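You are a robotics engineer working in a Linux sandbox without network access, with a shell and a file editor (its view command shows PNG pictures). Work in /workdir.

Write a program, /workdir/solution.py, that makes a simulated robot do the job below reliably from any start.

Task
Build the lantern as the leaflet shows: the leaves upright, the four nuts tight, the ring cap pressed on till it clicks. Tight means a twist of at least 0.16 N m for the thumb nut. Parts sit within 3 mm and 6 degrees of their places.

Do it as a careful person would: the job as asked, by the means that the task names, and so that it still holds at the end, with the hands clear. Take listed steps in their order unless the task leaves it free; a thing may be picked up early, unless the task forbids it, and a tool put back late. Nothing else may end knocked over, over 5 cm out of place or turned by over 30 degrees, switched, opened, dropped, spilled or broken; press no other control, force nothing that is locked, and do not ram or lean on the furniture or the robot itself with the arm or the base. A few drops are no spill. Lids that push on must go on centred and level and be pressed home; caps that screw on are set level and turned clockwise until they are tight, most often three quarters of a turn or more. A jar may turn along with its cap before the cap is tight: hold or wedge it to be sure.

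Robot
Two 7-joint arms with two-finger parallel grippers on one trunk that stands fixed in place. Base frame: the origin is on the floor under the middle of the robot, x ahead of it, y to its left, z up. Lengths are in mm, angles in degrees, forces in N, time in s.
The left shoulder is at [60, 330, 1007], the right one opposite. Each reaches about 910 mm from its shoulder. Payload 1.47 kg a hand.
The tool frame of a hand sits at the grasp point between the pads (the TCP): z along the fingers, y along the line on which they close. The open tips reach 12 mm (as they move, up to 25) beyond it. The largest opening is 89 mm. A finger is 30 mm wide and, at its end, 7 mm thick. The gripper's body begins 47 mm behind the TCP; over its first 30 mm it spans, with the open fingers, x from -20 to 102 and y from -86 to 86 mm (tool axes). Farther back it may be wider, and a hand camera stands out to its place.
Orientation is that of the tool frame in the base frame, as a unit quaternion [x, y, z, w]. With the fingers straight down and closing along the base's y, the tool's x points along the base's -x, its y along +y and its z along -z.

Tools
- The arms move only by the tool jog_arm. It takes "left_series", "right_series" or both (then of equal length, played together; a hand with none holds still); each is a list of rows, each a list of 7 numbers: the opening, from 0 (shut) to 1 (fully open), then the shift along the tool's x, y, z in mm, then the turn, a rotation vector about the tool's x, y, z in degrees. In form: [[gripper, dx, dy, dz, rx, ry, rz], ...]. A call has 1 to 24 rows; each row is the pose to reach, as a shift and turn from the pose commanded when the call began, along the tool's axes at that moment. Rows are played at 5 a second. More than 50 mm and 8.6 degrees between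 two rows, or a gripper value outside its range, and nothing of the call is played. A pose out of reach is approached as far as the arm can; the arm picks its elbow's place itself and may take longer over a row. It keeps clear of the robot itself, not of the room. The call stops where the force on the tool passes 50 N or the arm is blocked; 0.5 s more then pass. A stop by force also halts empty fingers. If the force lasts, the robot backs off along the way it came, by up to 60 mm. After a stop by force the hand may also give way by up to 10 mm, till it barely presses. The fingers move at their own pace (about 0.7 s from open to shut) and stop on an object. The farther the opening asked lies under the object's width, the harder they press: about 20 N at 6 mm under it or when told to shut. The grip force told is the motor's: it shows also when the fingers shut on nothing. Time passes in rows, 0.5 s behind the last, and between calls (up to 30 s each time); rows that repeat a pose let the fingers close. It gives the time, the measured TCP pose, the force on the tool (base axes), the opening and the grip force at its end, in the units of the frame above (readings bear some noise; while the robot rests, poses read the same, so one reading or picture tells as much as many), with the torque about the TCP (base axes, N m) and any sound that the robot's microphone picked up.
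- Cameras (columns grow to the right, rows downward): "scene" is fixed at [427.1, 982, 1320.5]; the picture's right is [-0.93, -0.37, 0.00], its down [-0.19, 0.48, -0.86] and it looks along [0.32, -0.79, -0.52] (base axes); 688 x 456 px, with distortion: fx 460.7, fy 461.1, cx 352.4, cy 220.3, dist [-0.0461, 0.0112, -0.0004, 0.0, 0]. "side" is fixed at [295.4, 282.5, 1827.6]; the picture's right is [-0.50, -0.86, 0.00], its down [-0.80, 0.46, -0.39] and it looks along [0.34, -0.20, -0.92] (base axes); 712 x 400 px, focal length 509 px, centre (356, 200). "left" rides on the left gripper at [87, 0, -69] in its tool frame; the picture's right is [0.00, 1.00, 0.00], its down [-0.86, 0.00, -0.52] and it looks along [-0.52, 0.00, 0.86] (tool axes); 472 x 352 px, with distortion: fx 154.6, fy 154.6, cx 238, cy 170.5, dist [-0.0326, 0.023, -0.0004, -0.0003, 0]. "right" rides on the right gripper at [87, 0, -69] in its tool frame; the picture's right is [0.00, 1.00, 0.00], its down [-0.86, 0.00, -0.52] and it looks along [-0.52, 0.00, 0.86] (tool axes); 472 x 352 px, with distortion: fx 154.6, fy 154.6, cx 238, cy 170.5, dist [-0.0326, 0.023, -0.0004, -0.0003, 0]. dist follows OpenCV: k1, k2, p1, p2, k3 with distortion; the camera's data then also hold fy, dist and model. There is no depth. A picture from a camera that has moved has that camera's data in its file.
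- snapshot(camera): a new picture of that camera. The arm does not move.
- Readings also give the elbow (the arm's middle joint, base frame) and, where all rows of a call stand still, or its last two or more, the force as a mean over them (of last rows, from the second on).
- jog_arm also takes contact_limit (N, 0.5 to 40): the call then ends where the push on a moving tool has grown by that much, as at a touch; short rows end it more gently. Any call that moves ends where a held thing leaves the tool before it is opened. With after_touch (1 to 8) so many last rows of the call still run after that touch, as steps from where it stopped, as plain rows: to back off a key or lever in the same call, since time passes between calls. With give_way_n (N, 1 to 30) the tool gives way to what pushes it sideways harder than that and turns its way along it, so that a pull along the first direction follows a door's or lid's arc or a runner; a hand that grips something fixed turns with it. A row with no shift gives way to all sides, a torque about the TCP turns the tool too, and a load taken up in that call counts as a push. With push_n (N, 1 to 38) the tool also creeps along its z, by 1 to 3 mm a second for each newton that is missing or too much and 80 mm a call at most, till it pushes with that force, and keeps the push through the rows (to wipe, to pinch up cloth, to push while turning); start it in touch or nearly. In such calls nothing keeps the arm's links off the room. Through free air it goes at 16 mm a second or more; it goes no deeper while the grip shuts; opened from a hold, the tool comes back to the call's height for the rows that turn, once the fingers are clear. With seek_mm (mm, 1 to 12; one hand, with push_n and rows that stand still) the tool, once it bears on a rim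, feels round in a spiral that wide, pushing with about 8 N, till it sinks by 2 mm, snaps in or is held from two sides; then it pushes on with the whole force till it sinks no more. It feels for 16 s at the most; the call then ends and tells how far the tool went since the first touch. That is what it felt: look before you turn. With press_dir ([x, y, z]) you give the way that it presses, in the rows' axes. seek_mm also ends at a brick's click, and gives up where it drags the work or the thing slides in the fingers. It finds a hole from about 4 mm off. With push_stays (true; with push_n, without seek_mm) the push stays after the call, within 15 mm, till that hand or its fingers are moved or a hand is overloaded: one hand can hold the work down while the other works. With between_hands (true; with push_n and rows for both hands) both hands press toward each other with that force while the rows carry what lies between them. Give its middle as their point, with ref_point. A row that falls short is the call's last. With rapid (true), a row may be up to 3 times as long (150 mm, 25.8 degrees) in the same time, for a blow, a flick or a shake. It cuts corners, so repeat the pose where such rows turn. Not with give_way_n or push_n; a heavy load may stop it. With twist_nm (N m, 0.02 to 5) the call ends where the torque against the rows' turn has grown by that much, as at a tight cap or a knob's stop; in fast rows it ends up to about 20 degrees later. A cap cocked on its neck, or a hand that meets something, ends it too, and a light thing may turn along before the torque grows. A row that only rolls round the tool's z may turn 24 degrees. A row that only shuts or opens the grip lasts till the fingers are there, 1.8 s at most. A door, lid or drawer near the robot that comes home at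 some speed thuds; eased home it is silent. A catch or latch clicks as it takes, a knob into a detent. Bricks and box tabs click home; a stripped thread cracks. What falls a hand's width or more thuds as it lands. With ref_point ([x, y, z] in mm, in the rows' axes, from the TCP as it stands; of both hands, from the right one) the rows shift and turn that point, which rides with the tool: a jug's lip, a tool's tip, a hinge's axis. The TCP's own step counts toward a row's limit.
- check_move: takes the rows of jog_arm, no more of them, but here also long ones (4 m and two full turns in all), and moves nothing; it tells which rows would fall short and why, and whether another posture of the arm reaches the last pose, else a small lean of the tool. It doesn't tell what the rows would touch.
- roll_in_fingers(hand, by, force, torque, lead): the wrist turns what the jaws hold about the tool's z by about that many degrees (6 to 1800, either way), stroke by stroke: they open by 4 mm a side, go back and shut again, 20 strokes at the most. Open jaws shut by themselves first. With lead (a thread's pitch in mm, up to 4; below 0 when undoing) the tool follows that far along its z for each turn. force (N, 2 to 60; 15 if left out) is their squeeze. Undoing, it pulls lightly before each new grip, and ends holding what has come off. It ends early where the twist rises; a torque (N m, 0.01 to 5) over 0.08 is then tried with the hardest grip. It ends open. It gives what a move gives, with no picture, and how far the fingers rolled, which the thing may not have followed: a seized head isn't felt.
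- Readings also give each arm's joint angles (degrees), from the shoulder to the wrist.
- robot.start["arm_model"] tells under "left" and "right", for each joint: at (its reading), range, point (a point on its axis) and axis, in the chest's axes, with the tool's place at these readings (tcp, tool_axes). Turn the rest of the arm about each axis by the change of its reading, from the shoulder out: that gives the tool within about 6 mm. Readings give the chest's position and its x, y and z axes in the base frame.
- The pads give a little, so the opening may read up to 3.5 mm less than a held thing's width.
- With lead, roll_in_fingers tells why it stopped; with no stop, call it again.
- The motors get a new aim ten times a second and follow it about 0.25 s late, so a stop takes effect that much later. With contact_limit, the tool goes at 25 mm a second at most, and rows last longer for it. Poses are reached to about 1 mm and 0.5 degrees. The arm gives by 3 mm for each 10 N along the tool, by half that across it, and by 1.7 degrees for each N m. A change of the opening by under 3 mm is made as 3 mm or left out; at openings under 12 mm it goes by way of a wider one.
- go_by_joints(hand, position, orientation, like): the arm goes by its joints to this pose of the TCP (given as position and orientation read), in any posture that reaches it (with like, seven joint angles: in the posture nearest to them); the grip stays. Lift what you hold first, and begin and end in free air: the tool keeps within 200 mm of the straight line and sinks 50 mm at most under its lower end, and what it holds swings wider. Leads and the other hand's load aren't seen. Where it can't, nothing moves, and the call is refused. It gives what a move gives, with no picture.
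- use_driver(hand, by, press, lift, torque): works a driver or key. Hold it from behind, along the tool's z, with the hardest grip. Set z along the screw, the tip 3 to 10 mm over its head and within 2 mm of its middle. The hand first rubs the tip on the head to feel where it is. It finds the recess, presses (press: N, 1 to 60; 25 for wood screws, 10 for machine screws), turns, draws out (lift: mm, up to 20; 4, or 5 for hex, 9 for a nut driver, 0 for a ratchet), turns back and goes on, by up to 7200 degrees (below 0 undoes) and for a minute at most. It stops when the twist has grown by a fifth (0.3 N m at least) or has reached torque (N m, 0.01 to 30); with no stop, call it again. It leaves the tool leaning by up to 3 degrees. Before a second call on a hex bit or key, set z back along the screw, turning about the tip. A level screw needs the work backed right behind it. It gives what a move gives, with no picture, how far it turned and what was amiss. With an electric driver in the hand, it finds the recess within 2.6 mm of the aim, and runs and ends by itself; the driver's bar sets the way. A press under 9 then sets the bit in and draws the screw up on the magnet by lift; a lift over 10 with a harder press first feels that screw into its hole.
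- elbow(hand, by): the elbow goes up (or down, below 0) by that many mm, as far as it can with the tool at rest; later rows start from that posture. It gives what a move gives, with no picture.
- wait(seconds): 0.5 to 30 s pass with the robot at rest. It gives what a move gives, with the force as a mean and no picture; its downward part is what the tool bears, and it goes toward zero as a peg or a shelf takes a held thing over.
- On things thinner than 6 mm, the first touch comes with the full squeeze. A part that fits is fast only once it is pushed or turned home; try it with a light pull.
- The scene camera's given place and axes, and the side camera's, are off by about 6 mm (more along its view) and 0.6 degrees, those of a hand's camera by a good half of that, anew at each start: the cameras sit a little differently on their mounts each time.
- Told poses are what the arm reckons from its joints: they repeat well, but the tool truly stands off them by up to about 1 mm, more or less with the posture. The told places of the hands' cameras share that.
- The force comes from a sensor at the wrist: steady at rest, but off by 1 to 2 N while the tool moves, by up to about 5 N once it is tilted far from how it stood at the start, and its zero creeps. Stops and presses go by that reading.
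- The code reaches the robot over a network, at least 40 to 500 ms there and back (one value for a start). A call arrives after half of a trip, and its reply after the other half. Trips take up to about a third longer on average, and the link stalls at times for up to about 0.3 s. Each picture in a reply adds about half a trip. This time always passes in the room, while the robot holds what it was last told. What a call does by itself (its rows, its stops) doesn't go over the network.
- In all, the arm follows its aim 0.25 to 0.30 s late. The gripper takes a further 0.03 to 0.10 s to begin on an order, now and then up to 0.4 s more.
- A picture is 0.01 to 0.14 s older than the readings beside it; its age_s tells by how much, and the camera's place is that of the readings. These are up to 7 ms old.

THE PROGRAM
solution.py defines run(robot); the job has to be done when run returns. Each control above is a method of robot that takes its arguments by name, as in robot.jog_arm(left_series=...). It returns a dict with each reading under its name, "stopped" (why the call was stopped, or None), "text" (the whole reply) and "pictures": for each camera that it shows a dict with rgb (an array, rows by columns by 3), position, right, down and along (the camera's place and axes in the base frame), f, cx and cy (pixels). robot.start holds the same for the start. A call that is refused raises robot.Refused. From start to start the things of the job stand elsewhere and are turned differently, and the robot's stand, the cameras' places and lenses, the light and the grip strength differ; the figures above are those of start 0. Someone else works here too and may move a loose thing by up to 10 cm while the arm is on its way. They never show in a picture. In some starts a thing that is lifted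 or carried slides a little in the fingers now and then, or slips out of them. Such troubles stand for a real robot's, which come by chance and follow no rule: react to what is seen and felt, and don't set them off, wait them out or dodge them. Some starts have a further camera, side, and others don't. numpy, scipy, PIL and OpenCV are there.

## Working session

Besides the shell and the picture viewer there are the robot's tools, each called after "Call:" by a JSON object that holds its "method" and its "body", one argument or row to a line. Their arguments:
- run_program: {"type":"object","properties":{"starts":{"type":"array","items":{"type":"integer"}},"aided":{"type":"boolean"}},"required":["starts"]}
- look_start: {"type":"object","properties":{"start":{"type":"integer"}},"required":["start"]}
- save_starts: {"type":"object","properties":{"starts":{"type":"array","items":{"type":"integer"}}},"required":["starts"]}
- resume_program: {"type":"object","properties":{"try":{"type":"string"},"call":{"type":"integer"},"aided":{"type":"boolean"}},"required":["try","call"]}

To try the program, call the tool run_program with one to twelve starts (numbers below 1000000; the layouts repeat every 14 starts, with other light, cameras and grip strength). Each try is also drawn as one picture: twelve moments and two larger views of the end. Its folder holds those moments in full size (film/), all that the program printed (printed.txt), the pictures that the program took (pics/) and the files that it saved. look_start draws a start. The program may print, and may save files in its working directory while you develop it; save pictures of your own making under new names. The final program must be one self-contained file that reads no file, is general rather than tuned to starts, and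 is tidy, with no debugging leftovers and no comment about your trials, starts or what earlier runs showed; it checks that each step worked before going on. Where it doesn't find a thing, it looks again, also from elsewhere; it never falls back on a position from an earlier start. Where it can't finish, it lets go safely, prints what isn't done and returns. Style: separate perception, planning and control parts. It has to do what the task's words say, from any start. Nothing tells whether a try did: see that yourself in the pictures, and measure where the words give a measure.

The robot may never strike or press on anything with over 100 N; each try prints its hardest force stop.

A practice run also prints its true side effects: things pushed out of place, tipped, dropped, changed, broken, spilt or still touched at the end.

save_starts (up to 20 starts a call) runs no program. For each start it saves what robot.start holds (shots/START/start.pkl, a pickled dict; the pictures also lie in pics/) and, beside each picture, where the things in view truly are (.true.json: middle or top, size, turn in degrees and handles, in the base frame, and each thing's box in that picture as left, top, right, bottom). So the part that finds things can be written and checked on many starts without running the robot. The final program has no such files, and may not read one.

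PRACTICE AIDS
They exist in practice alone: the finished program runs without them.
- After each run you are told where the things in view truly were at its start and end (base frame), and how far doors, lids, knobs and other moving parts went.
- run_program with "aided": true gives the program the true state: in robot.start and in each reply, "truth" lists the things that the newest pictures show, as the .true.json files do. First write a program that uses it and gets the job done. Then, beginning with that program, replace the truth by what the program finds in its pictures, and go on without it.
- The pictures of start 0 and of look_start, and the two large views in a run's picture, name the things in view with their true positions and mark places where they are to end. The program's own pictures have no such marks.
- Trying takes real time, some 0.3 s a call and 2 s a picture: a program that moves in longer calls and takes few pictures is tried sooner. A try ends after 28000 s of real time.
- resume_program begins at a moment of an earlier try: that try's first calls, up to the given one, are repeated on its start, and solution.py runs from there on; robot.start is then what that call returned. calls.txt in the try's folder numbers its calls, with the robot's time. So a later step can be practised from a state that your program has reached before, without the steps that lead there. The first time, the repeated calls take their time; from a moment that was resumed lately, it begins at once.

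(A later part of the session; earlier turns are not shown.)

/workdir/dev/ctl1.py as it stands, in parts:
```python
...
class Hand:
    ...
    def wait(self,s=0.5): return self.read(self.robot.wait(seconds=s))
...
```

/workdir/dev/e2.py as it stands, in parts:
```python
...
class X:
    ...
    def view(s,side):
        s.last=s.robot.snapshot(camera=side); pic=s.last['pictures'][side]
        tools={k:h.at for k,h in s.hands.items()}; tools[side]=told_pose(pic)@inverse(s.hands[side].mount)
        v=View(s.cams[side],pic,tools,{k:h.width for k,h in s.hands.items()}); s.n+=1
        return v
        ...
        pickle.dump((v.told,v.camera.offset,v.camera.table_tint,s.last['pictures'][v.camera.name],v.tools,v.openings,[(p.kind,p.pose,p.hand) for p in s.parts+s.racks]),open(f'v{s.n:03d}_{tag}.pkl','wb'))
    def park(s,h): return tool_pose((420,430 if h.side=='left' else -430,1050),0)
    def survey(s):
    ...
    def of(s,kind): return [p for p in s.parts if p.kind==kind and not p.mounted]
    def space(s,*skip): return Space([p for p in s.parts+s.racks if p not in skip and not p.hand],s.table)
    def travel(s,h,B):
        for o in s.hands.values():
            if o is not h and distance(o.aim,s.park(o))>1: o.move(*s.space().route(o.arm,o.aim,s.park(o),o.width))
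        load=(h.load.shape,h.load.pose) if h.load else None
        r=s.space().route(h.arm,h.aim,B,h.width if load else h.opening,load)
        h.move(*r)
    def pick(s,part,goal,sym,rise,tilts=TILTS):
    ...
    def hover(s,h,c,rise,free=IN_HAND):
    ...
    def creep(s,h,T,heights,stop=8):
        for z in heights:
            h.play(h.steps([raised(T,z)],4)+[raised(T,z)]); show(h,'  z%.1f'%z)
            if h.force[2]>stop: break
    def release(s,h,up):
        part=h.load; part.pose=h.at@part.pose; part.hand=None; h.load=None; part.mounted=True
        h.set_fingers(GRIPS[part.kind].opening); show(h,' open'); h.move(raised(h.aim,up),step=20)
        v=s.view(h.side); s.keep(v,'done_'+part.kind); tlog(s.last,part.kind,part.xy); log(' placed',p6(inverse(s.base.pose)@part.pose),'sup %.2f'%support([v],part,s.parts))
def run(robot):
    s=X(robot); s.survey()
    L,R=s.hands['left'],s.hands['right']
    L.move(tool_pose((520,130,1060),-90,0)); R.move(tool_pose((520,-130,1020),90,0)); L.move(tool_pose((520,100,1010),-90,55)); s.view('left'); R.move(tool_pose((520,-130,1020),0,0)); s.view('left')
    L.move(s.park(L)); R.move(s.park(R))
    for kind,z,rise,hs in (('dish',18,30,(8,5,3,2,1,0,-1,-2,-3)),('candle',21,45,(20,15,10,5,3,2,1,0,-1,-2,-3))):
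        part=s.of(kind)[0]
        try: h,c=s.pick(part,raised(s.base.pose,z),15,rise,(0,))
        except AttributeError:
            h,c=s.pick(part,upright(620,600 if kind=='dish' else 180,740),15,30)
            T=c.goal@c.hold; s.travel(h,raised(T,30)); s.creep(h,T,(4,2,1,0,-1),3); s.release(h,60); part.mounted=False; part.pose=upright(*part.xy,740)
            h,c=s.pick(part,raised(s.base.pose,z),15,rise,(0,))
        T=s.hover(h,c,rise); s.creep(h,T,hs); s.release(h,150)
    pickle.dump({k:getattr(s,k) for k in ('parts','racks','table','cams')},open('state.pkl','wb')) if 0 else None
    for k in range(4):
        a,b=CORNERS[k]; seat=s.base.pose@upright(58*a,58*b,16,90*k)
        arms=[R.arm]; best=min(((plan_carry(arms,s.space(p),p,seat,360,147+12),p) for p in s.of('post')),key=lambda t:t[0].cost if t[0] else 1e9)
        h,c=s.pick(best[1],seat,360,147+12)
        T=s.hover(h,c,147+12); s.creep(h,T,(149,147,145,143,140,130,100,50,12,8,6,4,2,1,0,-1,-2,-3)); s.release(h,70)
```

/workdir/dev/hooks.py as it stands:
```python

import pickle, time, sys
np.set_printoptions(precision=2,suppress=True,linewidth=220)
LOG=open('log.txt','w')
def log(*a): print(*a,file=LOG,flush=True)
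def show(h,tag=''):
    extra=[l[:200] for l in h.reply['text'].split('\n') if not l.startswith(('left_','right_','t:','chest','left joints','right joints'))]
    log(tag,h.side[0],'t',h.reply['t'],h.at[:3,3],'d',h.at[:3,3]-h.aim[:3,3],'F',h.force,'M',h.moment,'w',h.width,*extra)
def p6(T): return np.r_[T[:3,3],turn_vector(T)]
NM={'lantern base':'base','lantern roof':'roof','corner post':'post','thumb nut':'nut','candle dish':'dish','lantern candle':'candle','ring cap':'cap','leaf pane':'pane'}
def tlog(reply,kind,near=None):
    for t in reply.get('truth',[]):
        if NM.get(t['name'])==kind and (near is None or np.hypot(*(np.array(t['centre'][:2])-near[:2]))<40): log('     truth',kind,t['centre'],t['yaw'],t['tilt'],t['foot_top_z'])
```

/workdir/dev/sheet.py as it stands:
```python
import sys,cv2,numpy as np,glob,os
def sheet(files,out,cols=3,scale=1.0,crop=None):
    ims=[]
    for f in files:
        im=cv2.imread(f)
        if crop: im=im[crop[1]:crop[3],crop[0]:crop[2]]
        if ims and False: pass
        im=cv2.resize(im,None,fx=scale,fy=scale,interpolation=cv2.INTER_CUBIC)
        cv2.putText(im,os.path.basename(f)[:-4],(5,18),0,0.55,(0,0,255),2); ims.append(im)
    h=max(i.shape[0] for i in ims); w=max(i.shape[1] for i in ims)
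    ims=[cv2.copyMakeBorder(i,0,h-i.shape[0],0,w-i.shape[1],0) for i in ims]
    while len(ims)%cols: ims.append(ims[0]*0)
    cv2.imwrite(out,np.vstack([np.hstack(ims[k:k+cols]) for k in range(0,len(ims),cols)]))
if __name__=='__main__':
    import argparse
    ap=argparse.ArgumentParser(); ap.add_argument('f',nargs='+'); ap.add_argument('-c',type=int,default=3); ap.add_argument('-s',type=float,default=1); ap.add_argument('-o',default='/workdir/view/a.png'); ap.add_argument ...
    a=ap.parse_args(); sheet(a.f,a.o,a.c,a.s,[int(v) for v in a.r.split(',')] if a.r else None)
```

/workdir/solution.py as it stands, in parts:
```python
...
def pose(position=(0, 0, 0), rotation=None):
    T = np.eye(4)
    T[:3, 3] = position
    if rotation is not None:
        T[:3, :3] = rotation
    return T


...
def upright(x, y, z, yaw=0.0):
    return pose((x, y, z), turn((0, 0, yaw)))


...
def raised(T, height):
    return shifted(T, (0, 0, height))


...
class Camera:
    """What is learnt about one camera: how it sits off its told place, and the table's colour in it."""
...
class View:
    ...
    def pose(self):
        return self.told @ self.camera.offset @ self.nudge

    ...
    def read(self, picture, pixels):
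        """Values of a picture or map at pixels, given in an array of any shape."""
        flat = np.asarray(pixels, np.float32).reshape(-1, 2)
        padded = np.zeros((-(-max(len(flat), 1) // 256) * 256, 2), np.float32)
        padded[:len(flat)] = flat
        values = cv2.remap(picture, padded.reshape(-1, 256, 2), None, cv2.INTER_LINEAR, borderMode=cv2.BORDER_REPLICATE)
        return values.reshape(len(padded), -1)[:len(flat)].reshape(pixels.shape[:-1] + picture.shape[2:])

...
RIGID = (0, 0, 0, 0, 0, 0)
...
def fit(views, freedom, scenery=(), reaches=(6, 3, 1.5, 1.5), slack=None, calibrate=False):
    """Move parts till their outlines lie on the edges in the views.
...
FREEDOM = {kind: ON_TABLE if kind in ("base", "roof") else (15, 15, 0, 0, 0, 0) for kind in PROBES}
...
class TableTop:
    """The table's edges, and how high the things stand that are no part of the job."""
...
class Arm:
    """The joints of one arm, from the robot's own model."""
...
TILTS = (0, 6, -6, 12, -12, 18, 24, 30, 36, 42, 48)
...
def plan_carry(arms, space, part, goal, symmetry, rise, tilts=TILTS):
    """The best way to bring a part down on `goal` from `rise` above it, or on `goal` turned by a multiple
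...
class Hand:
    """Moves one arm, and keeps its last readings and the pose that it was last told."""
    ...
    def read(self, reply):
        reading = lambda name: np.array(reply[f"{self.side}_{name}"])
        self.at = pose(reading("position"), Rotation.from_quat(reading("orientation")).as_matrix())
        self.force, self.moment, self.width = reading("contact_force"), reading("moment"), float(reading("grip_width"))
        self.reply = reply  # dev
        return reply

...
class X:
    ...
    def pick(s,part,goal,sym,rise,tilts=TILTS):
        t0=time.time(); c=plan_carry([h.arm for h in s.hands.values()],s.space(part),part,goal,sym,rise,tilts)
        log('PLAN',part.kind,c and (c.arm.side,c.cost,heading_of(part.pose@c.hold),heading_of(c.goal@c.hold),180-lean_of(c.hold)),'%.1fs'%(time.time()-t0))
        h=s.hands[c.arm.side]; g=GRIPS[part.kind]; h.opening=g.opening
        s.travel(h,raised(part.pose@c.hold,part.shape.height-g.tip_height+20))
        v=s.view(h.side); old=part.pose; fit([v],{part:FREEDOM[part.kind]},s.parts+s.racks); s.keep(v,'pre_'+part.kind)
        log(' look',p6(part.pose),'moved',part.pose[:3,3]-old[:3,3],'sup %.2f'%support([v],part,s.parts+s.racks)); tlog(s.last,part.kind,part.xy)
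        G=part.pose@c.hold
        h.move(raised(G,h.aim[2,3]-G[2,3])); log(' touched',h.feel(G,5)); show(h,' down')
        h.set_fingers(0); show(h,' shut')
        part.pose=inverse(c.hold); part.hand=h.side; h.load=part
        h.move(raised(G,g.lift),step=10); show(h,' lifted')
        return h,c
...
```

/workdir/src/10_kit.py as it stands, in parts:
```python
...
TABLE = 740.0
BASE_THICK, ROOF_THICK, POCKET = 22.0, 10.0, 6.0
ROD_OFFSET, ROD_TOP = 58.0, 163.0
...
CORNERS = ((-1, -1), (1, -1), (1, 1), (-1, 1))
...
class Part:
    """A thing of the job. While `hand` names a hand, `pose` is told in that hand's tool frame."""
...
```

View /workdir/runs/007_start7/film.png

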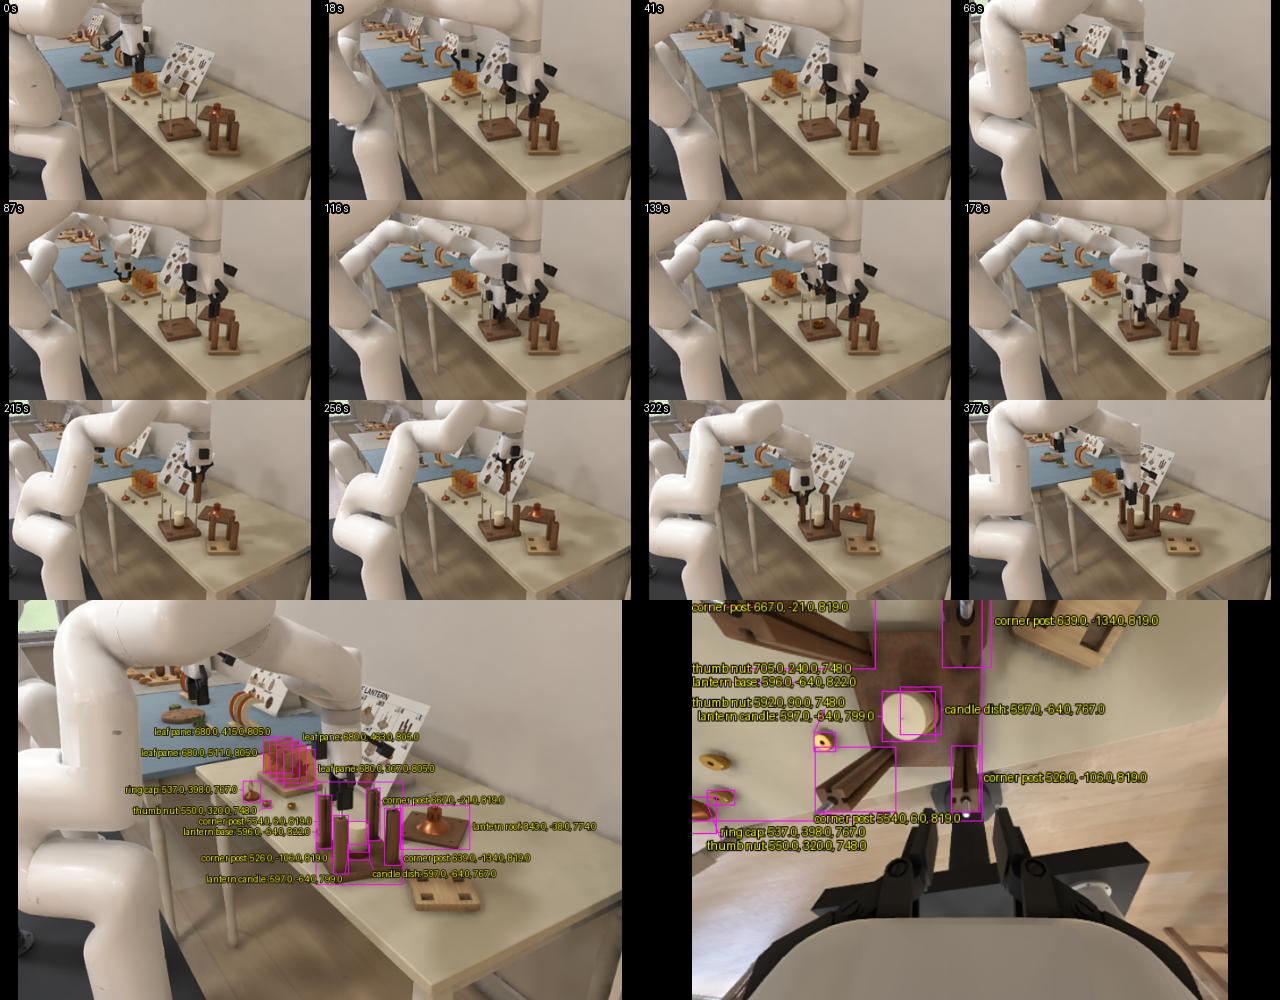

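```bash
cd /workdir && cut -c1-170 runs/007_start7/log.txt | sed -e 's/  */ /g' | tail -n +121 | grep -v -E "z(130|100|50|12|8|4|2|1|-1|-2)\.0|shut|touched|lifted|down" ; ls runs/007_start7/pics/*.png | xargs -n1 basename | tr '\n' ' '; tail -3 runs/007_start7/calls.txt | cut -c1-150
```

```text
 open r t 235.4 [ 638.7 -133. 871. ] d [-0.37 -0.46 3.29] F [ 0. -0.1 0.2] M [ 0.01 0.01 -0.01] w 40.4
 truth post [639.0, -134.0, 819.0] 76.0 0 [757.0, 882.0]
 placed [-57.99 -58.36 16.49 -0.2 -0.3 -0.23] sup 0.49
PLAN post ('right', np.float64(14.205361158936666), -31.89394525645805, 76.21632376326528, 18.0) 0.1s
 look [ 654.76 -219.18 746. 0.16 -0.02 57.81] moved [ 0.03 -0.2 0. ] sup 0.98
 truth post [655.0, -220.0, 808.0] 58.0 0 [746.0, 871.0]
 hover base d [ 0.05 -0.38 -0. 0. -0. 0.25] sup 0.93 part d [ 1.01 0.27 -0.47 -0.28 0.02 -0.04] sup 0.56
 truth post [666.0, -22.0, 978.0] 166.0 0 [915.0, 1040.0]
 z149.0 r t 255.7 [ 666.1 -23.7 1021.5] d [ 0.24 0.4 -0.07] F [-0.1 0.1 -0.4] M [-0.01 0. 0. ] w 24.1
 z147.0 r t 256.7 [ 666. -23.9 1019.4] d [ 0.14 0.2 -0.17] F [ 0. 0.1 -0.3] M [-0.02 0.01 0. ] w 24.1
 z145.0 r t 257.7 [ 666. -23.9 1018. ] d [0.14 0.2 0.43] F [ 0. 0.2 -0.3] M [-0.03 0.01 0. ] w 24.1
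 z143.0 r t 258.7 [ 666. -24. 1015.8] d [0.14 0.1 0.23] F [ 0. 0.1 -0.2] M [-0.03 0.02 0. ] w 24.1
 z140.0 r t 259.8 [ 666. -24.2 1012.2] d [ 0.14 -0.1 -0.37] F [-0.1 0.1 -0.3] M [-0.01 0.01 0. ] w 24.1
 z6.0 r t 271.8 [666.2 -24.4 878.3] d [ 0.34 -0.3 -0.27] F [-0.1 0.3 -0.3] M [-0.04 0. 0. ] w 24.1
 z0.0 r t 275.9 [666. -24.2 874.2] d [ 0.14 -0.1 1.63] F [-0.6 0.3 3.2] M [-0.07 0.05 -0.02] w 24.1
 z-3.0 r t 278.9 [666.2 -23.9 874.2] d [0.34 0.2 4.63] F [-2.5 -0.6 7.2] M [-0.13 0.12 -0.02] w 24.1
 open r t 280.4 [666.1 -24.1 874.1] d [ 0.24 -0. 4.53] F [-0.1 0.2 0.1] M [-0.02 0.01 -0.01] w 40.4
 truth post [667.0, -21.0, 819.0] 167.0 0 [757.0, 882.0]
 placed [ 58.51 -58.7 17.64 -0.25 0.07 90.09] sup 0.33
PLAN post ('right', np.float64(10.152279774444443), -122.91177036061354, 76.46798295249228, 0.0) 0.2s
 look [ 681.68 -315.14 746. -0. 0.22 57.96] moved [-0.96 -0.29 0. ] sup 0.83
 truth post [683.0, -315.0, 808.0] 58.0 0 [746.0, 871.0]
 hover base d [-0.36 0.32 0. -0. -0. -0.04] sup 0.99 part d [-1.01 0.17 0.47 -0.13 -0.13 0.02] sup 0.54
 truth post [554.0, 6.0, 977.0] -104.0 0 [915.0, 1040.0]
 z149.0 r t 306.7 [ 553.4 7. 1019.5] d [-0.47 -0.03 0.12] F [0. 0. 0.] M [0.01 0.01 0.01] w 24.1
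 z147.0 r t 307.7 [ 553.6 6.9 1017.3] d [-0.27 -0.13 -0.08] F [0. 0.1 0. ] M [-0.03 0.01 0.01] w 24.1
 z145.0 r t 308.7 [ 553.5 6.8 1015.2] d [-0.37 -0.23 -0.18] F [ 0. 0. -0.1] M [0. 0. 0.] w 24.1
 z143.0 r t 309.7 [ 553.2 6.9 1013. ] d [-0.67 -0.13 -0.38] F [ 0. 0. -0.1] M [-0.01 0.01 0.01] w 24.1
 z140.0 r t 310.7 [ 553.6 6.9 1010.6] d [-0.27 -0.13 0.22] F [ 0. 0. -0.1] M [0. 0.01 0. ] w 24.1
 z6.0 r t 322.8 [554. 7.1 876.5] d [0.13 0.07 0.12] F [ 0.2 -0.2 0. ] M [0. 0.04 0. ] w 24.1
 z0.0 r t 326.9 [553.6 6.8 870.8] d [-0.27 -0.23 0.42] F [-0.1 -0.1 0.8] M [0. 0.01 0. ] w 24.1
 z-3.0 r t 329.9 [553.7 6.8 870.8] d [-0.17 -0.23 3.42] F [-1.7 -1.2 5.9] M [-0.05 0.07 0. ] w 24.1
 open r t 331.4 [553.6 6.8 870.7] d [-0.27 -0.23 3.32] F [0.1 0. 0.4] M [-0.01 0.03 0. ] w 40.4
 truth post [554.0, 6.0, 819.0] -104.0 0 [757.0, 882.0]
 placed [ 57.51 57.53 16.42 0.18 0.46 179.91] sup 0.25
PLAN post ('right', np.float64(7.2112780769701175), 57.91699973549615, -13.574555776897212, 0.0) 0.2s
 look [ 717.9 -258.37 746. -0.17 -0.02 58.71] moved [0.07 0.62 0. ] sup 0.99
 truth post [718.0, -259.0, 808.0] 58.0 0 [746.0, 871.0]
 hover base d [-0.03 0.02 0. -0. 0. -0.21] sup 0.90 part d [ 0.14 0.22 -0.73 -0.24 -0.07 0.04] sup 0.52
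 truth post [526.0, -107.0, 977.0] -14.0 0 [915.0, 1040.0]
 z149.0 r t 350.3 [ 526. -106.6 1018.2] d [-0.31 -0.33 0.02] F [0.2 0.1 0. ] M [-0.02 0.05 0.01] w 24.1
 z147.0 r t 351.3 [ 526. -106.5 1015.8] d [-0.31 -0.23 -0.38] F [0.1 0.1 0.1] M [-0.01 0.03 0. ] w 24.1
 z145.0 r t 352.3 [ 526.2 -106.4 1013.5] d [-0.11 -0.13 -0.68] F [ 0.2 -0.1 -0.1] M [0.01 0.04 0.01] w 24.1
 z143.0 r t 353.3 [ 526.2 -106.5 1012.3] d [-0.11 -0.23 0.12] F [0.1 0. 0. ] M [-0.01 0.03 0. ] w 24.1
 z140.0 r t 354.3 [ 526. -106.3 1009.3] d [-0.31 -0.03 0.12] F [0.1 0.1 0.1] M [-0.01 0.02 0.01] w 24.1
 z6.0 r t 366.4 [ 526.6 -106.3 875. ] d [ 0.29 -0.03 -0.18] F [ 0.1 -0.1 0.5] M [-0.04 0.03 0.01] w 24.1
 z0.0 r t 370.7 [ 526.5 -106.4 870.5] d [ 0.19 -0.13 1.32] F [-0.2 -0.3 3. ] M [-0.03 0.07 0.02] w 24.1
 z-3.0 r t 373.8 [ 526.8 -106.2 870.5] d [0.49 0.07 4.32] F [-1.4 -1.7 8. ] M [-0.13 0.11 0.03] w 24.1
 open r t 375.3 [ 526.7 -106.4 870.4] d [ 0.39 -0.13 4.22] F [0.1 0.1 0.3] M [-0.01 0.03 0.01] w 40.4
 truth post [526.0, -106.0, 819.0] -14.0 0 [757.0, 882.0]
 placed [-58.28 57.68 17.32 -0.13 0.24 -90.15] sup 0.90
000_left.png 000_right.png 000_scene.png 000_side.png 005_left.png 008_left.png 010_left.png 013_left.png 015_left.png 019_right.png 022_right.png 024_right.png 027_right.png 029_right.png 037_left.png 039_left.png 046_left.png 062_left.png 065_left.png 074_left.png 088_left.png 090_left.png 105_left.png 108_left.png 115_left.png 130_left.png 135_right.png 142_right.png 165_right.png 168_right.png 174_right.png 197_right.png 201_right.png 209_right.png 231_right.png 233_right.png 240_right.png 262_right.png 224 375.3 s jog_arm
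225 376.9 s jog_arm
226 377.0 s snapshot
```

```bash
cd /workdir && P=runs/007_start7/pics; python dev/sheet.py $P/037_left.png $P/039_left.png $P/074_left.png $P/115_left.png $P/135_right.png $P/142_right.png $P/165_right.png $P/174_right.png $P/262_right.png -c 3 -s 1.15
```

```text
(no output)
```

View /workdir/view/a.png

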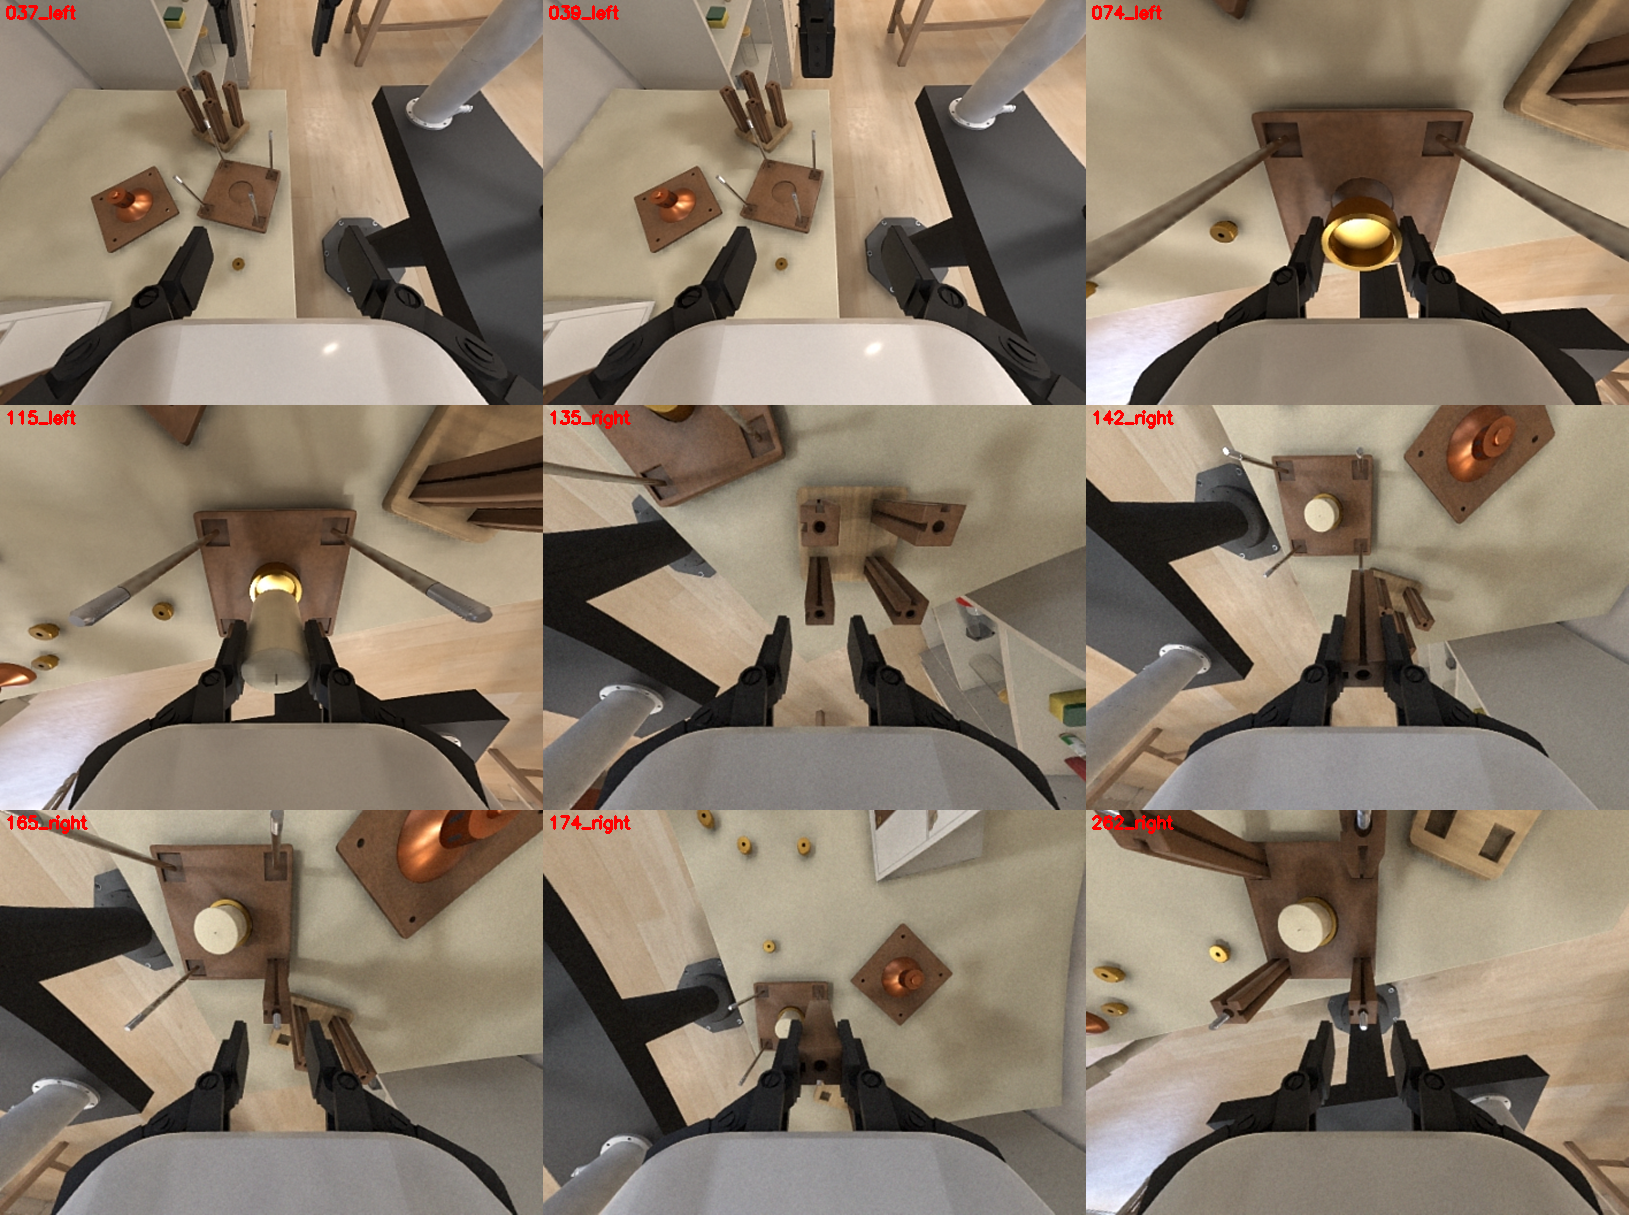

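```bash
cd /workdir
sed -i 's/BASE_THICK, ROOF_THICK, POCKET = 22.0, 10.0, 6.0/BASE_THICK, ROOF_THICK, POCKET = 22.0, 10.0, 5.0/' src/10_kit.py
python - <<'E'
s=open('/workdir/dev/e2.py').read()
i=s.index('def run(robot)')
head=s[:i]
head=head.replace("    def park(s,h)","""    def save(s,name):
        pickle.dump(dict(parts=[(p.kind,p.pose,p.hand,p.mounted) for p in s.parts],racks=[(p.kind,p.pose) for p in s.racks],cams={k:(c.offset,c.table_tint) for k,c in s.cams.items()},table=s.table.__dict__,
            hands={k:(h.at,h.aim,h.opening,h.width,h.mount,h.arm.__dict__) for k,h in s.hands.items()}),open(name+'.pkl','wb'))
        log('SAVED',name,'t',s.robot.wait(seconds=0.5)['t'])
    @staticmethod
    def load(robot,path):
        d=pickle.load(open(path,'rb')); s=X.__new__(X); s.robot=robot; s.n=100; s.hands={}; s.cams={}
        for k,(at,aim,op,w,mount,arm) in d['hands'].items():
            h=Hand.__new__(Hand); h.robot,h.side,h.at,h.aim,h.opening,h.width,h.mount,h.load=robot,k,at,aim,op,w,mount,None
            h.arm=Arm.__new__(Arm); h.arm.__dict__=arm; s.hands[k]=h; s.cams[k]=Camera(k); s.cams[k].offset,s.cams[k].table_tint=d['cams'][k]
        s.parts=[]
        for kind,T,hand,m in d['parts']:
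            p=Part(kind,T); p.hand,p.mounted=hand,m; s.parts.append(p)
            if hand: s.hands[hand].load=p
        s.racks=[Part(*r) for r in d['racks']]; s.table=TableTop.__new__(TableTop); s.table.__dict__=d['table']; s.base=s.of('base')[0]
        return s
    def park(s,h)""")
open('/workdir/dev/x.py','w').write(head)
open('/workdir/dev/e3.py','w').write('''
def best_of(s,kind,seat,sym,rise,tilts=TILTS):
    arms=[h.arm for h in s.hands.values()]
    return min(((plan_carry(arms,s.space(p),p,seat,sym,rise,tilts),p) for p in s.of(kind)),key=lambda t:t[0].cost if t[0] else 1e9)[1]
def run(robot):
    s=X(robot); s.survey()
    L,R=s.hands['left'],s.hands['right']
    for kind,z,rise,hs in (('dish',17,30,(8,2,0,-2)),('candle',21,45,(20,5,0,-2))):
        part=s.of(kind)[0]
        h,c=s.pick(part,upright(620,600 if kind=='dish' else 180,740),15,30)
        T=c.goal@c.hold; s.travel(h,raised(T,30)); s.creep(h,T,(2,-1),3); s.release(h,60); part.mounted=False; part.pose=upright(*part.xy,740)
        h,c=s.pick(part,raised(s.base.pose,z),15,rise,(0,))
        T=s.hover(h,c,rise); s.creep(h,T,hs); s.release(h,150)
    for k in range(4):
        a,b=CORNERS[k]; seat=s.base.pose@upright(58*a,58*b,17,90*k)
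        h,c=s.pick(best_of(s,'post',seat,360,158),seat,360,158)
        T=s.hover(h,c,158); s.creep(h,T,(147,140,8,0,-2)); s.release(h,70)
    s.save('posts'); log('=====')
    for k in range(4):
        seat=s.base.pose@upright(0,0,22,90*k)@upright(0,58,0)
        h,c=s.pick(best_of(s,'pane',seat,180,132),seat,180,132)
        T=s.hover(h,c,132); s.creep(h,T,(122,120,118,116,113,108,90,50,8,2,0,-2)); s.release(h,70)
    s.save('panes'); log('=====')
    h,c=s.pick(s.of('roof')[0],raised(s.base.pose,142),90,36)
    T=s.hover(h,c,36,(3,3,3,2,2,3)); s.creep(h,T,(23,21,19,17,15,10,4,2,0,-2)); s.release(h,70)
    s.save('roof'); log('=====')
    seat=s.base.pose@upright(58,58,152)
    h,c=s.pick(best_of(s,'nut',seat,15,25,(0,)),seat,15,25,(0,))
    T=s.hover(h,c,25); s.save('nut'); np.save('T.npy',T); s.creep(h,T,(14,12,11,10,9,8,7,6,5,4,3),4); s.view(h.side)
''')
E
cat src/*.py dev/hooks.py dev/x.py dev/e3.py > solution.py
cat > dev/lg.sh <<'E'
#!/bin/bash
# compact log view
cut -c1-${W:-200} "$1" | sed -e 's/np.float64//g' -e 's/\([0-9]\.[0-9][0-9]\)[0-9]*/\1/g' -e 's/  */ /g' -e 's/\[ /[/g' -e 's/ \]/]/g'
E
chmod +x dev/lg.sh
```

```text
(no output)
```

Call:
{"method": "run_program", "body": {
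  "starts": [7],
  "aided": true
}}

```text
start 7: the program crashed; ended at 334 s after 171 calls; force stops 0; side effects: none; picture: runs/008_start7/film.png
truly, at the start (base frame, mm): lantern base middle [596.0, -64.0, 822.0], turned 166.0 degrees; candle dish middle [735.0, 649.0, 750.0], turned 121.0 degrees; lantern candle middle [767.0, 238.0, 778.0], turned 160.0 degrees; corner post middle [655.0, -220.0, 808.0], turned 58.0 degrees; leaf pane middle [680.0, 511.0, 805.0], turned 0.0 degrees; corner post middle [620.0, -276.0, 808.0], turned 58.0 degrees; leaf pane middle [680.0, 463.0, 805.0], turned 0.0 degrees; corner post middle [718.0, -259.0, 808.0], turned 58.0 degrees; leaf pane middle [680.0, 415.0, 805.0], turned 0.0 degrees; corner post middle [683.0, -315.0, 808.0], turned 58.0 degrees; leaf pane middle [680.0, 367.0, 805.0], turned 0.0 degrees; lantern roof middle [843.0, -38.0, 774.0], turned -55.0 degrees; ring cap middle [537.0, 398.0, 767.0], turned 50.0 degrees; thumb nut middle [592.0, 90.0, 748.0], turned 27.0 degrees; thumb nut middle [705.0, 240.0, 748.0], turned 62.0 degrees; thumb nut middle [550.0, 320.0, 748.0], turned 6.0 degrees
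truly, at the end (base frame, mm): lantern base middle [596.0, -64.0, 822.0], turned 166.0 degrees; candle dish middle [597.0, -64.0, 767.0], turned 106.0 degrees; lantern candle middle [597.0, -64.0, 799.0], turned 146.0 degrees; corner post middle [666.0, -22.0, 819.0], turned 167.0 degrees; leaf pane middle [680.0, 511.0, 805.0], turned 0.0 degrees; corner post middle [639.0, -134.0, 819.0], turned 76.0 degrees; leaf pane middle [680.0, 463.0, 805.0], turned 0.0 degrees; corner post middle [526.0, -107.0, 819.0], turned -14.0 degrees; leaf pane middle [680.0, 415.0, 805.0], turned 0.0 degrees; corner post middle [554.0, 6.0, 820.0], turned -103.0 degrees; leaf pane middle [543.0, -42.0, 927.0], turned -105.0 degrees; lantern roof middle [843.0, -38.0, 774.0], turned -55.0 degrees; ring cap middle [537.0, 398.0, 767.0], turned 50.0 degrees; thumb nut middle [592.0, 90.0, 748.0], turned 27.0 degrees; thumb nut middle [705.0, 240.0, 748.0], turned 62.0 degrees; thumb nut middle [550.0, 320.0, 748.0], turned 6.0 degrees
Traceback (most recent call last):
  File "solution.py", line 1167, in run
    h,c=s.pick(best_of(s,'pane',seat,180,132),seat,180,132)
        ~~~~~~^^^^^^^^^^^^^^^^^^^^^^^^^^^^^^^^^^^^^^^^^^^^^
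  File "solution.py", line 1118, in pick
    h=s.hands[c.arm.side]; g=GRIPS[part.kind]; h.opening=g.opening
              ^^^^^
AttributeError: 'NoneType' object has no attribute 'arm'
```

```bash
cd /workdir; dev/lg.sh runs/008_start7/log.txt | sed -n '/SAVED posts/,$p'; ls runs/008_start7/pics/*.png | tail -4 | tr '\n' ' '; python dev/sheet.py $(ls runs/008_start7/pics/*.png | tail -3) -c 3 -s 1.15; grep -n wait runs/008_start7/calls.txt | cut -c1-80
```

```text
SAVED posts t 300.9
=====
PLAN pane ('left', (13.39), -0.20, -103.89, 0.0) 0.1s
 look [673.14 368.77 746. 1.21 0.04 0.11] moved [-7.77 0.62 -0.] sup 0.83
 truth pane [680.0, 367.0, 805.0] 0.0 1 [746.0, 865.0]
 touched False
 down l t 315.1 [673.5 366. 861.7] d [0.28 -0.34 0.23] F [-0.1 0. 0.6] M [0.01 -0.04 0.01] w 22.4
 shut l t 316.3 [673.4 366.2 861.8] d [0.18 -0.14 0.33] F [-0.1 -0.5 0.3] M [-0.05 -0.04 -0.03] w 2.9
 lifted l t 317.7 [673.4 366.6 889.5] d [0.18 0.26 0.03] F [-0.1 0. -0.4] M [0. -0.03 0.] w 2.9
 hover base d [-0.14 -0.94 -0. -0. 0. 0.23] sup 0.96 part d [2. -0.01 -0.34 -0.01 0.49 -0.03] sup 0.85
 truth pane [538.0, -56.0, 954.0] -104.0 0 [894.0, 1013.0]
 z122.0 l t 326.2 [541.2 -48. 999.6] d [0.01 0.6 0.42] F [-0.4 0. -0.3] M [0. -0.07 0.01] w 2.9
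 z120.0 l t 327.3 [541.2 -48. 998.4] d [0.01 0.6 1.22] F [-0.1 0.4 1.5] M [-0.06 0. 0.] w 2.9
 z118.0 l t 328.3 [541.4 -48. 998.2] d [0.21 0.6 3.02] F [-0.3 0.9 4.1] M [-0.13 0.05 -0.01] w 2.9
 z116.0 l t 329.3 [541.7 -48.2 998.3] d [0.51 0.4 5.12] F [-0.6 1.3 5.5] M [-0.14 0.11 -0.03] w 2.9
 z113.0 l t 330.3 [541.7 -47.9 998.1] d [0.51 0.7 7.92] F [-0.8 2.2 8.6] M [-0.23 0.15 -0.06] w 2.9
 open l t 331.7 [541.5 -47.9 998.1] d [0.31 0.7 7.92] F [-0.1 0.1 0.2] M [-0.01 -0.03 0.01] w 22.0
 truth pane [543.0, -42.0, 927.0] -105.0 16 [856.0, 998.0]
 placed [-0.26 56.86 142.95 0.83 0.64 179.72] sup 0.61
PLAN pane None 0.4s
runs/008_start7/pics/183_right.png runs/008_start7/pics/187_left.png runs/008_start7/pics/195_left.png runs/008_start7/pics/204_left.png 153:153 300.9 s wait
```

View /workdir/view/a.png

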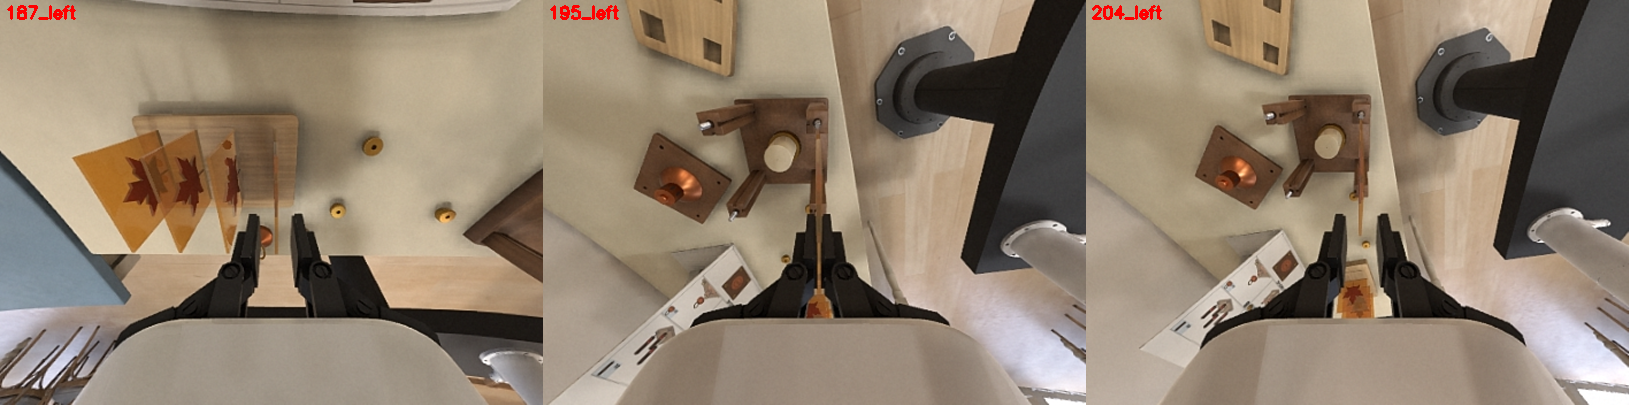

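```bash
cd /workdir && python - <<'E'
s=open('/workdir/dev/x.py').read()
s=s.replace("fit([v],{part:FREEDOM[part.kind]},s.parts+s.racks);","fit([v],{part:FREEDOM[part.kind] if part.kind!='pane' else (0,3,0,1,0,2)},s.parts+s.racks);")
open('/workdir/dev/x.py','w').write(s)
s=open('/workdir/dev/e3.py').read()
i=s.index("    s=X(robot)"); j=s.index("    for k in range(4):\n        seat=s.base.pose@upright(0,0,22")
s=s[:i]+"    s=X.load(robot,'/workdir/runs/008_start7/posts.pkl')\n"+s[j:]
s=s.replace("T=s.hover(h,c,132)","T=s.hover(h,c,132,RIGID)")
open('/workdir/dev/e4.py','w').write(s)
E
cat src/*.py dev/hooks.py dev/x.py dev/e4.py > solution.py
```

```text
(no output)
```

Call:
{"method": "resume_program", "body": {
  "try": "008_start7",
  "call": 153,
  "aided": true
}}

```text
start 7: the program crashed; ended at 386 s after 49 calls; force stops 0; side effects: none; picture: runs/009_start7/film.png
truly, at the start (base frame, mm): lantern base middle [596.0, -64.0, 822.0], turned 166.0 degrees; candle dish middle [735.0, 649.0, 750.0], turned 121.0 degrees; lantern candle middle [767.0, 238.0, 778.0], turned 160.0 degrees; corner post middle [655.0, -220.0, 808.0], turned 58.0 degrees; leaf pane middle [680.0, 511.0, 805.0], turned 0.0 degrees; corner post middle [620.0, -276.0, 808.0], turned 58.0 degrees; leaf pane middle [680.0, 463.0, 805.0], turned 0.0 degrees; corner post middle [718.0, -259.0, 808.0], turned 58.0 degrees; leaf pane middle [680.0, 415.0, 805.0], turned 0.0 degrees; corner post middle [683.0, -315.0, 808.0], turned 58.0 degrees; leaf pane middle [680.0, 367.0, 805.0], turned 0.0 degrees; lantern roof middle [843.0, -38.0, 774.0], turned -55.0 degrees; ring cap middle [537.0, 398.0, 767.0], turned 50.0 degrees; thumb nut middle [592.0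, 90.0, 748.0], turned 27.0 degrees; thumb nut middle [705.0, 240.0, 748.0], turned 62.0 degrees; thumb nut middle [550.0, 320.0, 748.0], turned 6.0 degrees
truly, at the end (base frame, mm): lantern base middle [596.0, -64.0, 822.0], turned 166.0 degrees; candle dish middle [597.0, -64.0, 767.0], turned 106.0 degrees; lantern candle middle [597.0, -64.0, 799.0], turned 146.0 degrees; corner post middle [666.0, -22.0, 819.0], turned 167.0 degrees; leaf pane middle [680.0, 510.0, 805.0], turned 0.0 degrees; corner post middle [639.0, -134.0, 819.0], turned 77.0 degrees; leaf pane middle [680.0, 463.0, 805.0], turned 0.0 degrees; corner post middle [526.0, -106.0, 819.0], turned -14.0 degrees; leaf pane middle [583.0, -121.0, 822.0], turned -14.0 degrees; corner post middle [554.0, 6.0, 819.0], turned -103.0 degrees; leaf pane middle [541.0, -50.0, 822.0], turned -104.0 degrees; lantern roof middle [843.0, -38.0, 774.0], turned -55.0 degrees; ring cap middle [537.0, 398.0, 767.0], turned 50.0 degrees; thumb nut middle [592.0, 90.0, 748.0], turned 27.0 degrees; thumb nut middle [705.0, 240.0, 748.0], turned 62.0 degrees; thumb nut middle [550.0, 320.0, 748.0], turned 6.0 degrees
Traceback (most recent call last):
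  File "solution.py", line 1155, in run
    h,c=s.pick(best_of(s,'pane',seat,180,132),seat,180,132)
        ~~~~~~^^^^^^^^^^^^^^^^^^^^^^^^^^^^^^^^^^^^^^^^^^^^^
  File "solution.py", line 1118, in pick
    h=s.hands[c.arm.side]; g=GRIPS[part.kind]; h.opening=g.opening
              ^^^^^
AttributeError: 'NoneType' object has no attribute 'arm'
```

```bash
cd /workdir; dev/lg.sh runs/009_start7/log.txt | grep -v -E "shut|touched|lifted|down" 
```

```text
PLAN pane ('left', (13.39), -0.20, -103.89, 0.0) 0.2s
 look [680.91 368.84 746. 1.11 0.06 0.58] moved [-0. 0.7 0.] sup 0.56
 truth pane [680.0, 367.0, 805.0] 0.0 1 [746.0, 865.0]
 hover base d [-0.29 -0.75 -0. -0. 0. 0.11] sup 0.96 part d [0. -0. -0. -0. 0. -0.] sup 0.76
 truth pane [540.0, -48.0, 954.0] -104.0 0 [895.0, 1014.0]
 z122.0 l t 326.8 [540.6 -49.8 1000.2] d [0.07 0.73 0.7] F [-0.1 0.2 -0.3] M [-0.02 -0.02 0.01] w 2.9
 z120.0 l t 327.8 [540.8 -49.9 997.7] d [0.27 0.63 0.2] F [-0.1 0. -0.2] M [0.01 -0.03 0.01] w 2.9
 z118.0 l t 328.8 [540.8 -50.2 995.3] d [0.27 0.33 -0.2] F [-0.3 0.1 -0.1] M [-0.04 -0.05 0.01] w 2.9
 z116.0 l t 329.8 [540.8 -50.2 994.3] d [0.27 0.33 0.8] F [-0.4 0. -0.2] M [-0.03 -0.03 0.02] w 2.9
 z113.0 l t 330.8 [540.6 -50.1 990.6] d [0.07 0.43 0.1] F [-0.2 -0.1 -0.2] M [-0.02 0.01 0.01] w 2.9
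 z108.0 l t 332.0 [540.6 -50.1 986.3] d [0.07 0.43 0.8] F [-0.2 -0.1 -0.3] M [0. -0.01 0.01] w 2.9
 z90.0 l t 333.8 [540.6 -50.2 967.6] d [0.07 0.33 0.1] F [-0.2 0. -0.1] M [0. -0.02 0.02] w 2.9
 z50.0 l t 336.6 [540.4 -50.5 927.7] d [-0.13 0.03 0.2] F [-0.2 0.1 -0.3] M [0. -0.05 0.02] w 2.9
 z8.0 l t 339.7 [540.6 -50.6 886.] d [0.07 -0.07 0.5] F [-0.2 0.2 -0.2] M [-0.02 -0.03 0.01] w 2.9
 z2.0 l t 340.9 [540.3 -50.4 879.9] d [-0.23 0.13 0.4] F [-0.2 0.1 -0.4] M [0. -0.03 0.02] w 2.9
 z0.0 l t 341.9 [540.3 -50.5 877.8] d [-0.23 0.03 0.3] F [-0.2 0. -0.1] M [0.01 -0.03 0.02] w 2.9
 z-2.0 l t 342.9 [540.5 -50.8 877.4] d [-0.03 -0.27 1.9] F [-0.6 0.1 2.8] M [0.07 -0.02 0.01] w 2.9
 open l t 343.9 [539.9 -50.4 875.7] d [-0.63 0.13 0.2] F [-0.2 0. 0.1] M [0.01 -0.04 0.] w 22.0
 truth pane [541.0, -50.0, 822.0] -104.0 0 [762.0, 881.0]
 placed [-0.09 57.82 21.9 0.14 -0.11 -179.86] sup 0.84
PLAN pane ('left', (19.56), -0.17, -13.78, 11.99) 0.1s
 look [681.05 415.31 746. -0.33 0.01 -1.31] moved [-0. 0. 0.] sup 0.79
 truth pane [680.0, 416.0, 805.0] 0.0 0 [746.0, 865.0]
 hover base d [0.14 -0.6 -0. -0. -0. 0.11] sup 0.75 part d [-0. 0. -0. 0. -0. 0.] sup 0.77
 truth pane [581.0, -120.0, 953.0] -14.0 0 [894.0, 1013.0]
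 z122.0 l t 367.3 [581.6 -120. 1002.] d [0.01 0.18 -0.08] F [-0.3 -0.4 0.1] M [0.06 -0.03 0.03] w 2.9
 z120.0 l t 368.3 [581.8 -119.9 1000.4] d [0.21 0.28 0.32] F [-0.1 -0.3 0.1] M [0.05 -0.01 0.03] w 2.9
 z118.0 l t 369.3 [581.8 -119.9 998.5] d [0.21 0.28 0.42] F [-0.1 -0.6 0.1] M [0.09 -0.01 0.04] w 2.9
 z116.0 l t 370.3 [581.6 -119.8 996.2] d [0.01 0.38 0.12] F [-0.2 -0.4 0.2] M [0.05 -0.01 0.03] w 2.9
 z113.0 l t 371.3 [581.8 -119.9 993.3] d [0.21 0.28 0.22] F [-0.3 -0.3 0.] M [0.05 -0.04 0.03] w 2.9
 z108.0 l t 372.5 [581.8 -119.9 988.1] d [0.21 0.28 0.02] F [-0.3 -0.4 0.1] M [0.07 -0.03 0.03] w 2.9
 z90.0 l t 374.4 [581.9 -120.1 970.] d [0.31 0.08 -0.08] F [-0.3 -0.4 0.2] M [0.07 -0.02 0.03] w 2.9
 z50.0 l t 377.2 [581.6 -119.8 929.9] d [0.01 0.38 -0.18] F [-0.2 -0.4 0.] M [0.07 -0.02 0.03] w 2.9
 z8.0 l t 380.2 [581.7 -119.9 887.9] d [0.11 0.28 -0.18] F [0. -0.4 0.3] M [0.06 0.03 0.03] w 2.9
 z2.0 l t 381.4 [581.7 -120.2 882.6] d [0.11 -0.02 0.52] F [-0.2 -0.5 0.3] M [0.09 -0.02 0.04] w 2.9
 z0.0 l t 382.4 [581.8 -120.2 880.4] d [0.21 -0.02 0.32] F [-0.3 -0.2 0.4] M [0.04 -0.03 0.03] w 2.9
 z-2.0 l t 383.4 [581.9 -120.5 880.3] d [0.31 -0.32 2.22] F [-0.9 0.3 3.2] M [0.08 0.02 0.04] w 2.9
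 open l t 384.7 [581.9 -120.5 878.3] d [0.31 -0.32 0.22] F [-0.3 -0.5 0.6] M [0.09 -0.04 0.05] w 22.0
 truth pane [583.0, -121.0, 822.0] -14.0 0 [762.0, 881.0]
 placed [-58.33 -0.45 22.22 -0.06 0. -90.2] sup 1.00
PLAN pane None 0.0s
```

```bash
cd /workdir && python - <<'E'
s=open('/workdir/dev/e4.py').read()
i=s.index("    for k in range(4):\n        seat=s.base.pose@upright(0,0,22"); j=s.index("    h,c=s.pick(s.of('roof')")
s=s[:i]+s[j:]
s=s.replace("np.save('T.npy',T);","np.save('T.npy',T); log('T',p6(T));")
open('/workdir/dev/e4.py','w').write(s)
E
cat src/*.py dev/hooks.py dev/x.py dev/e4.py > solution.py
```

```text
(no output)
```

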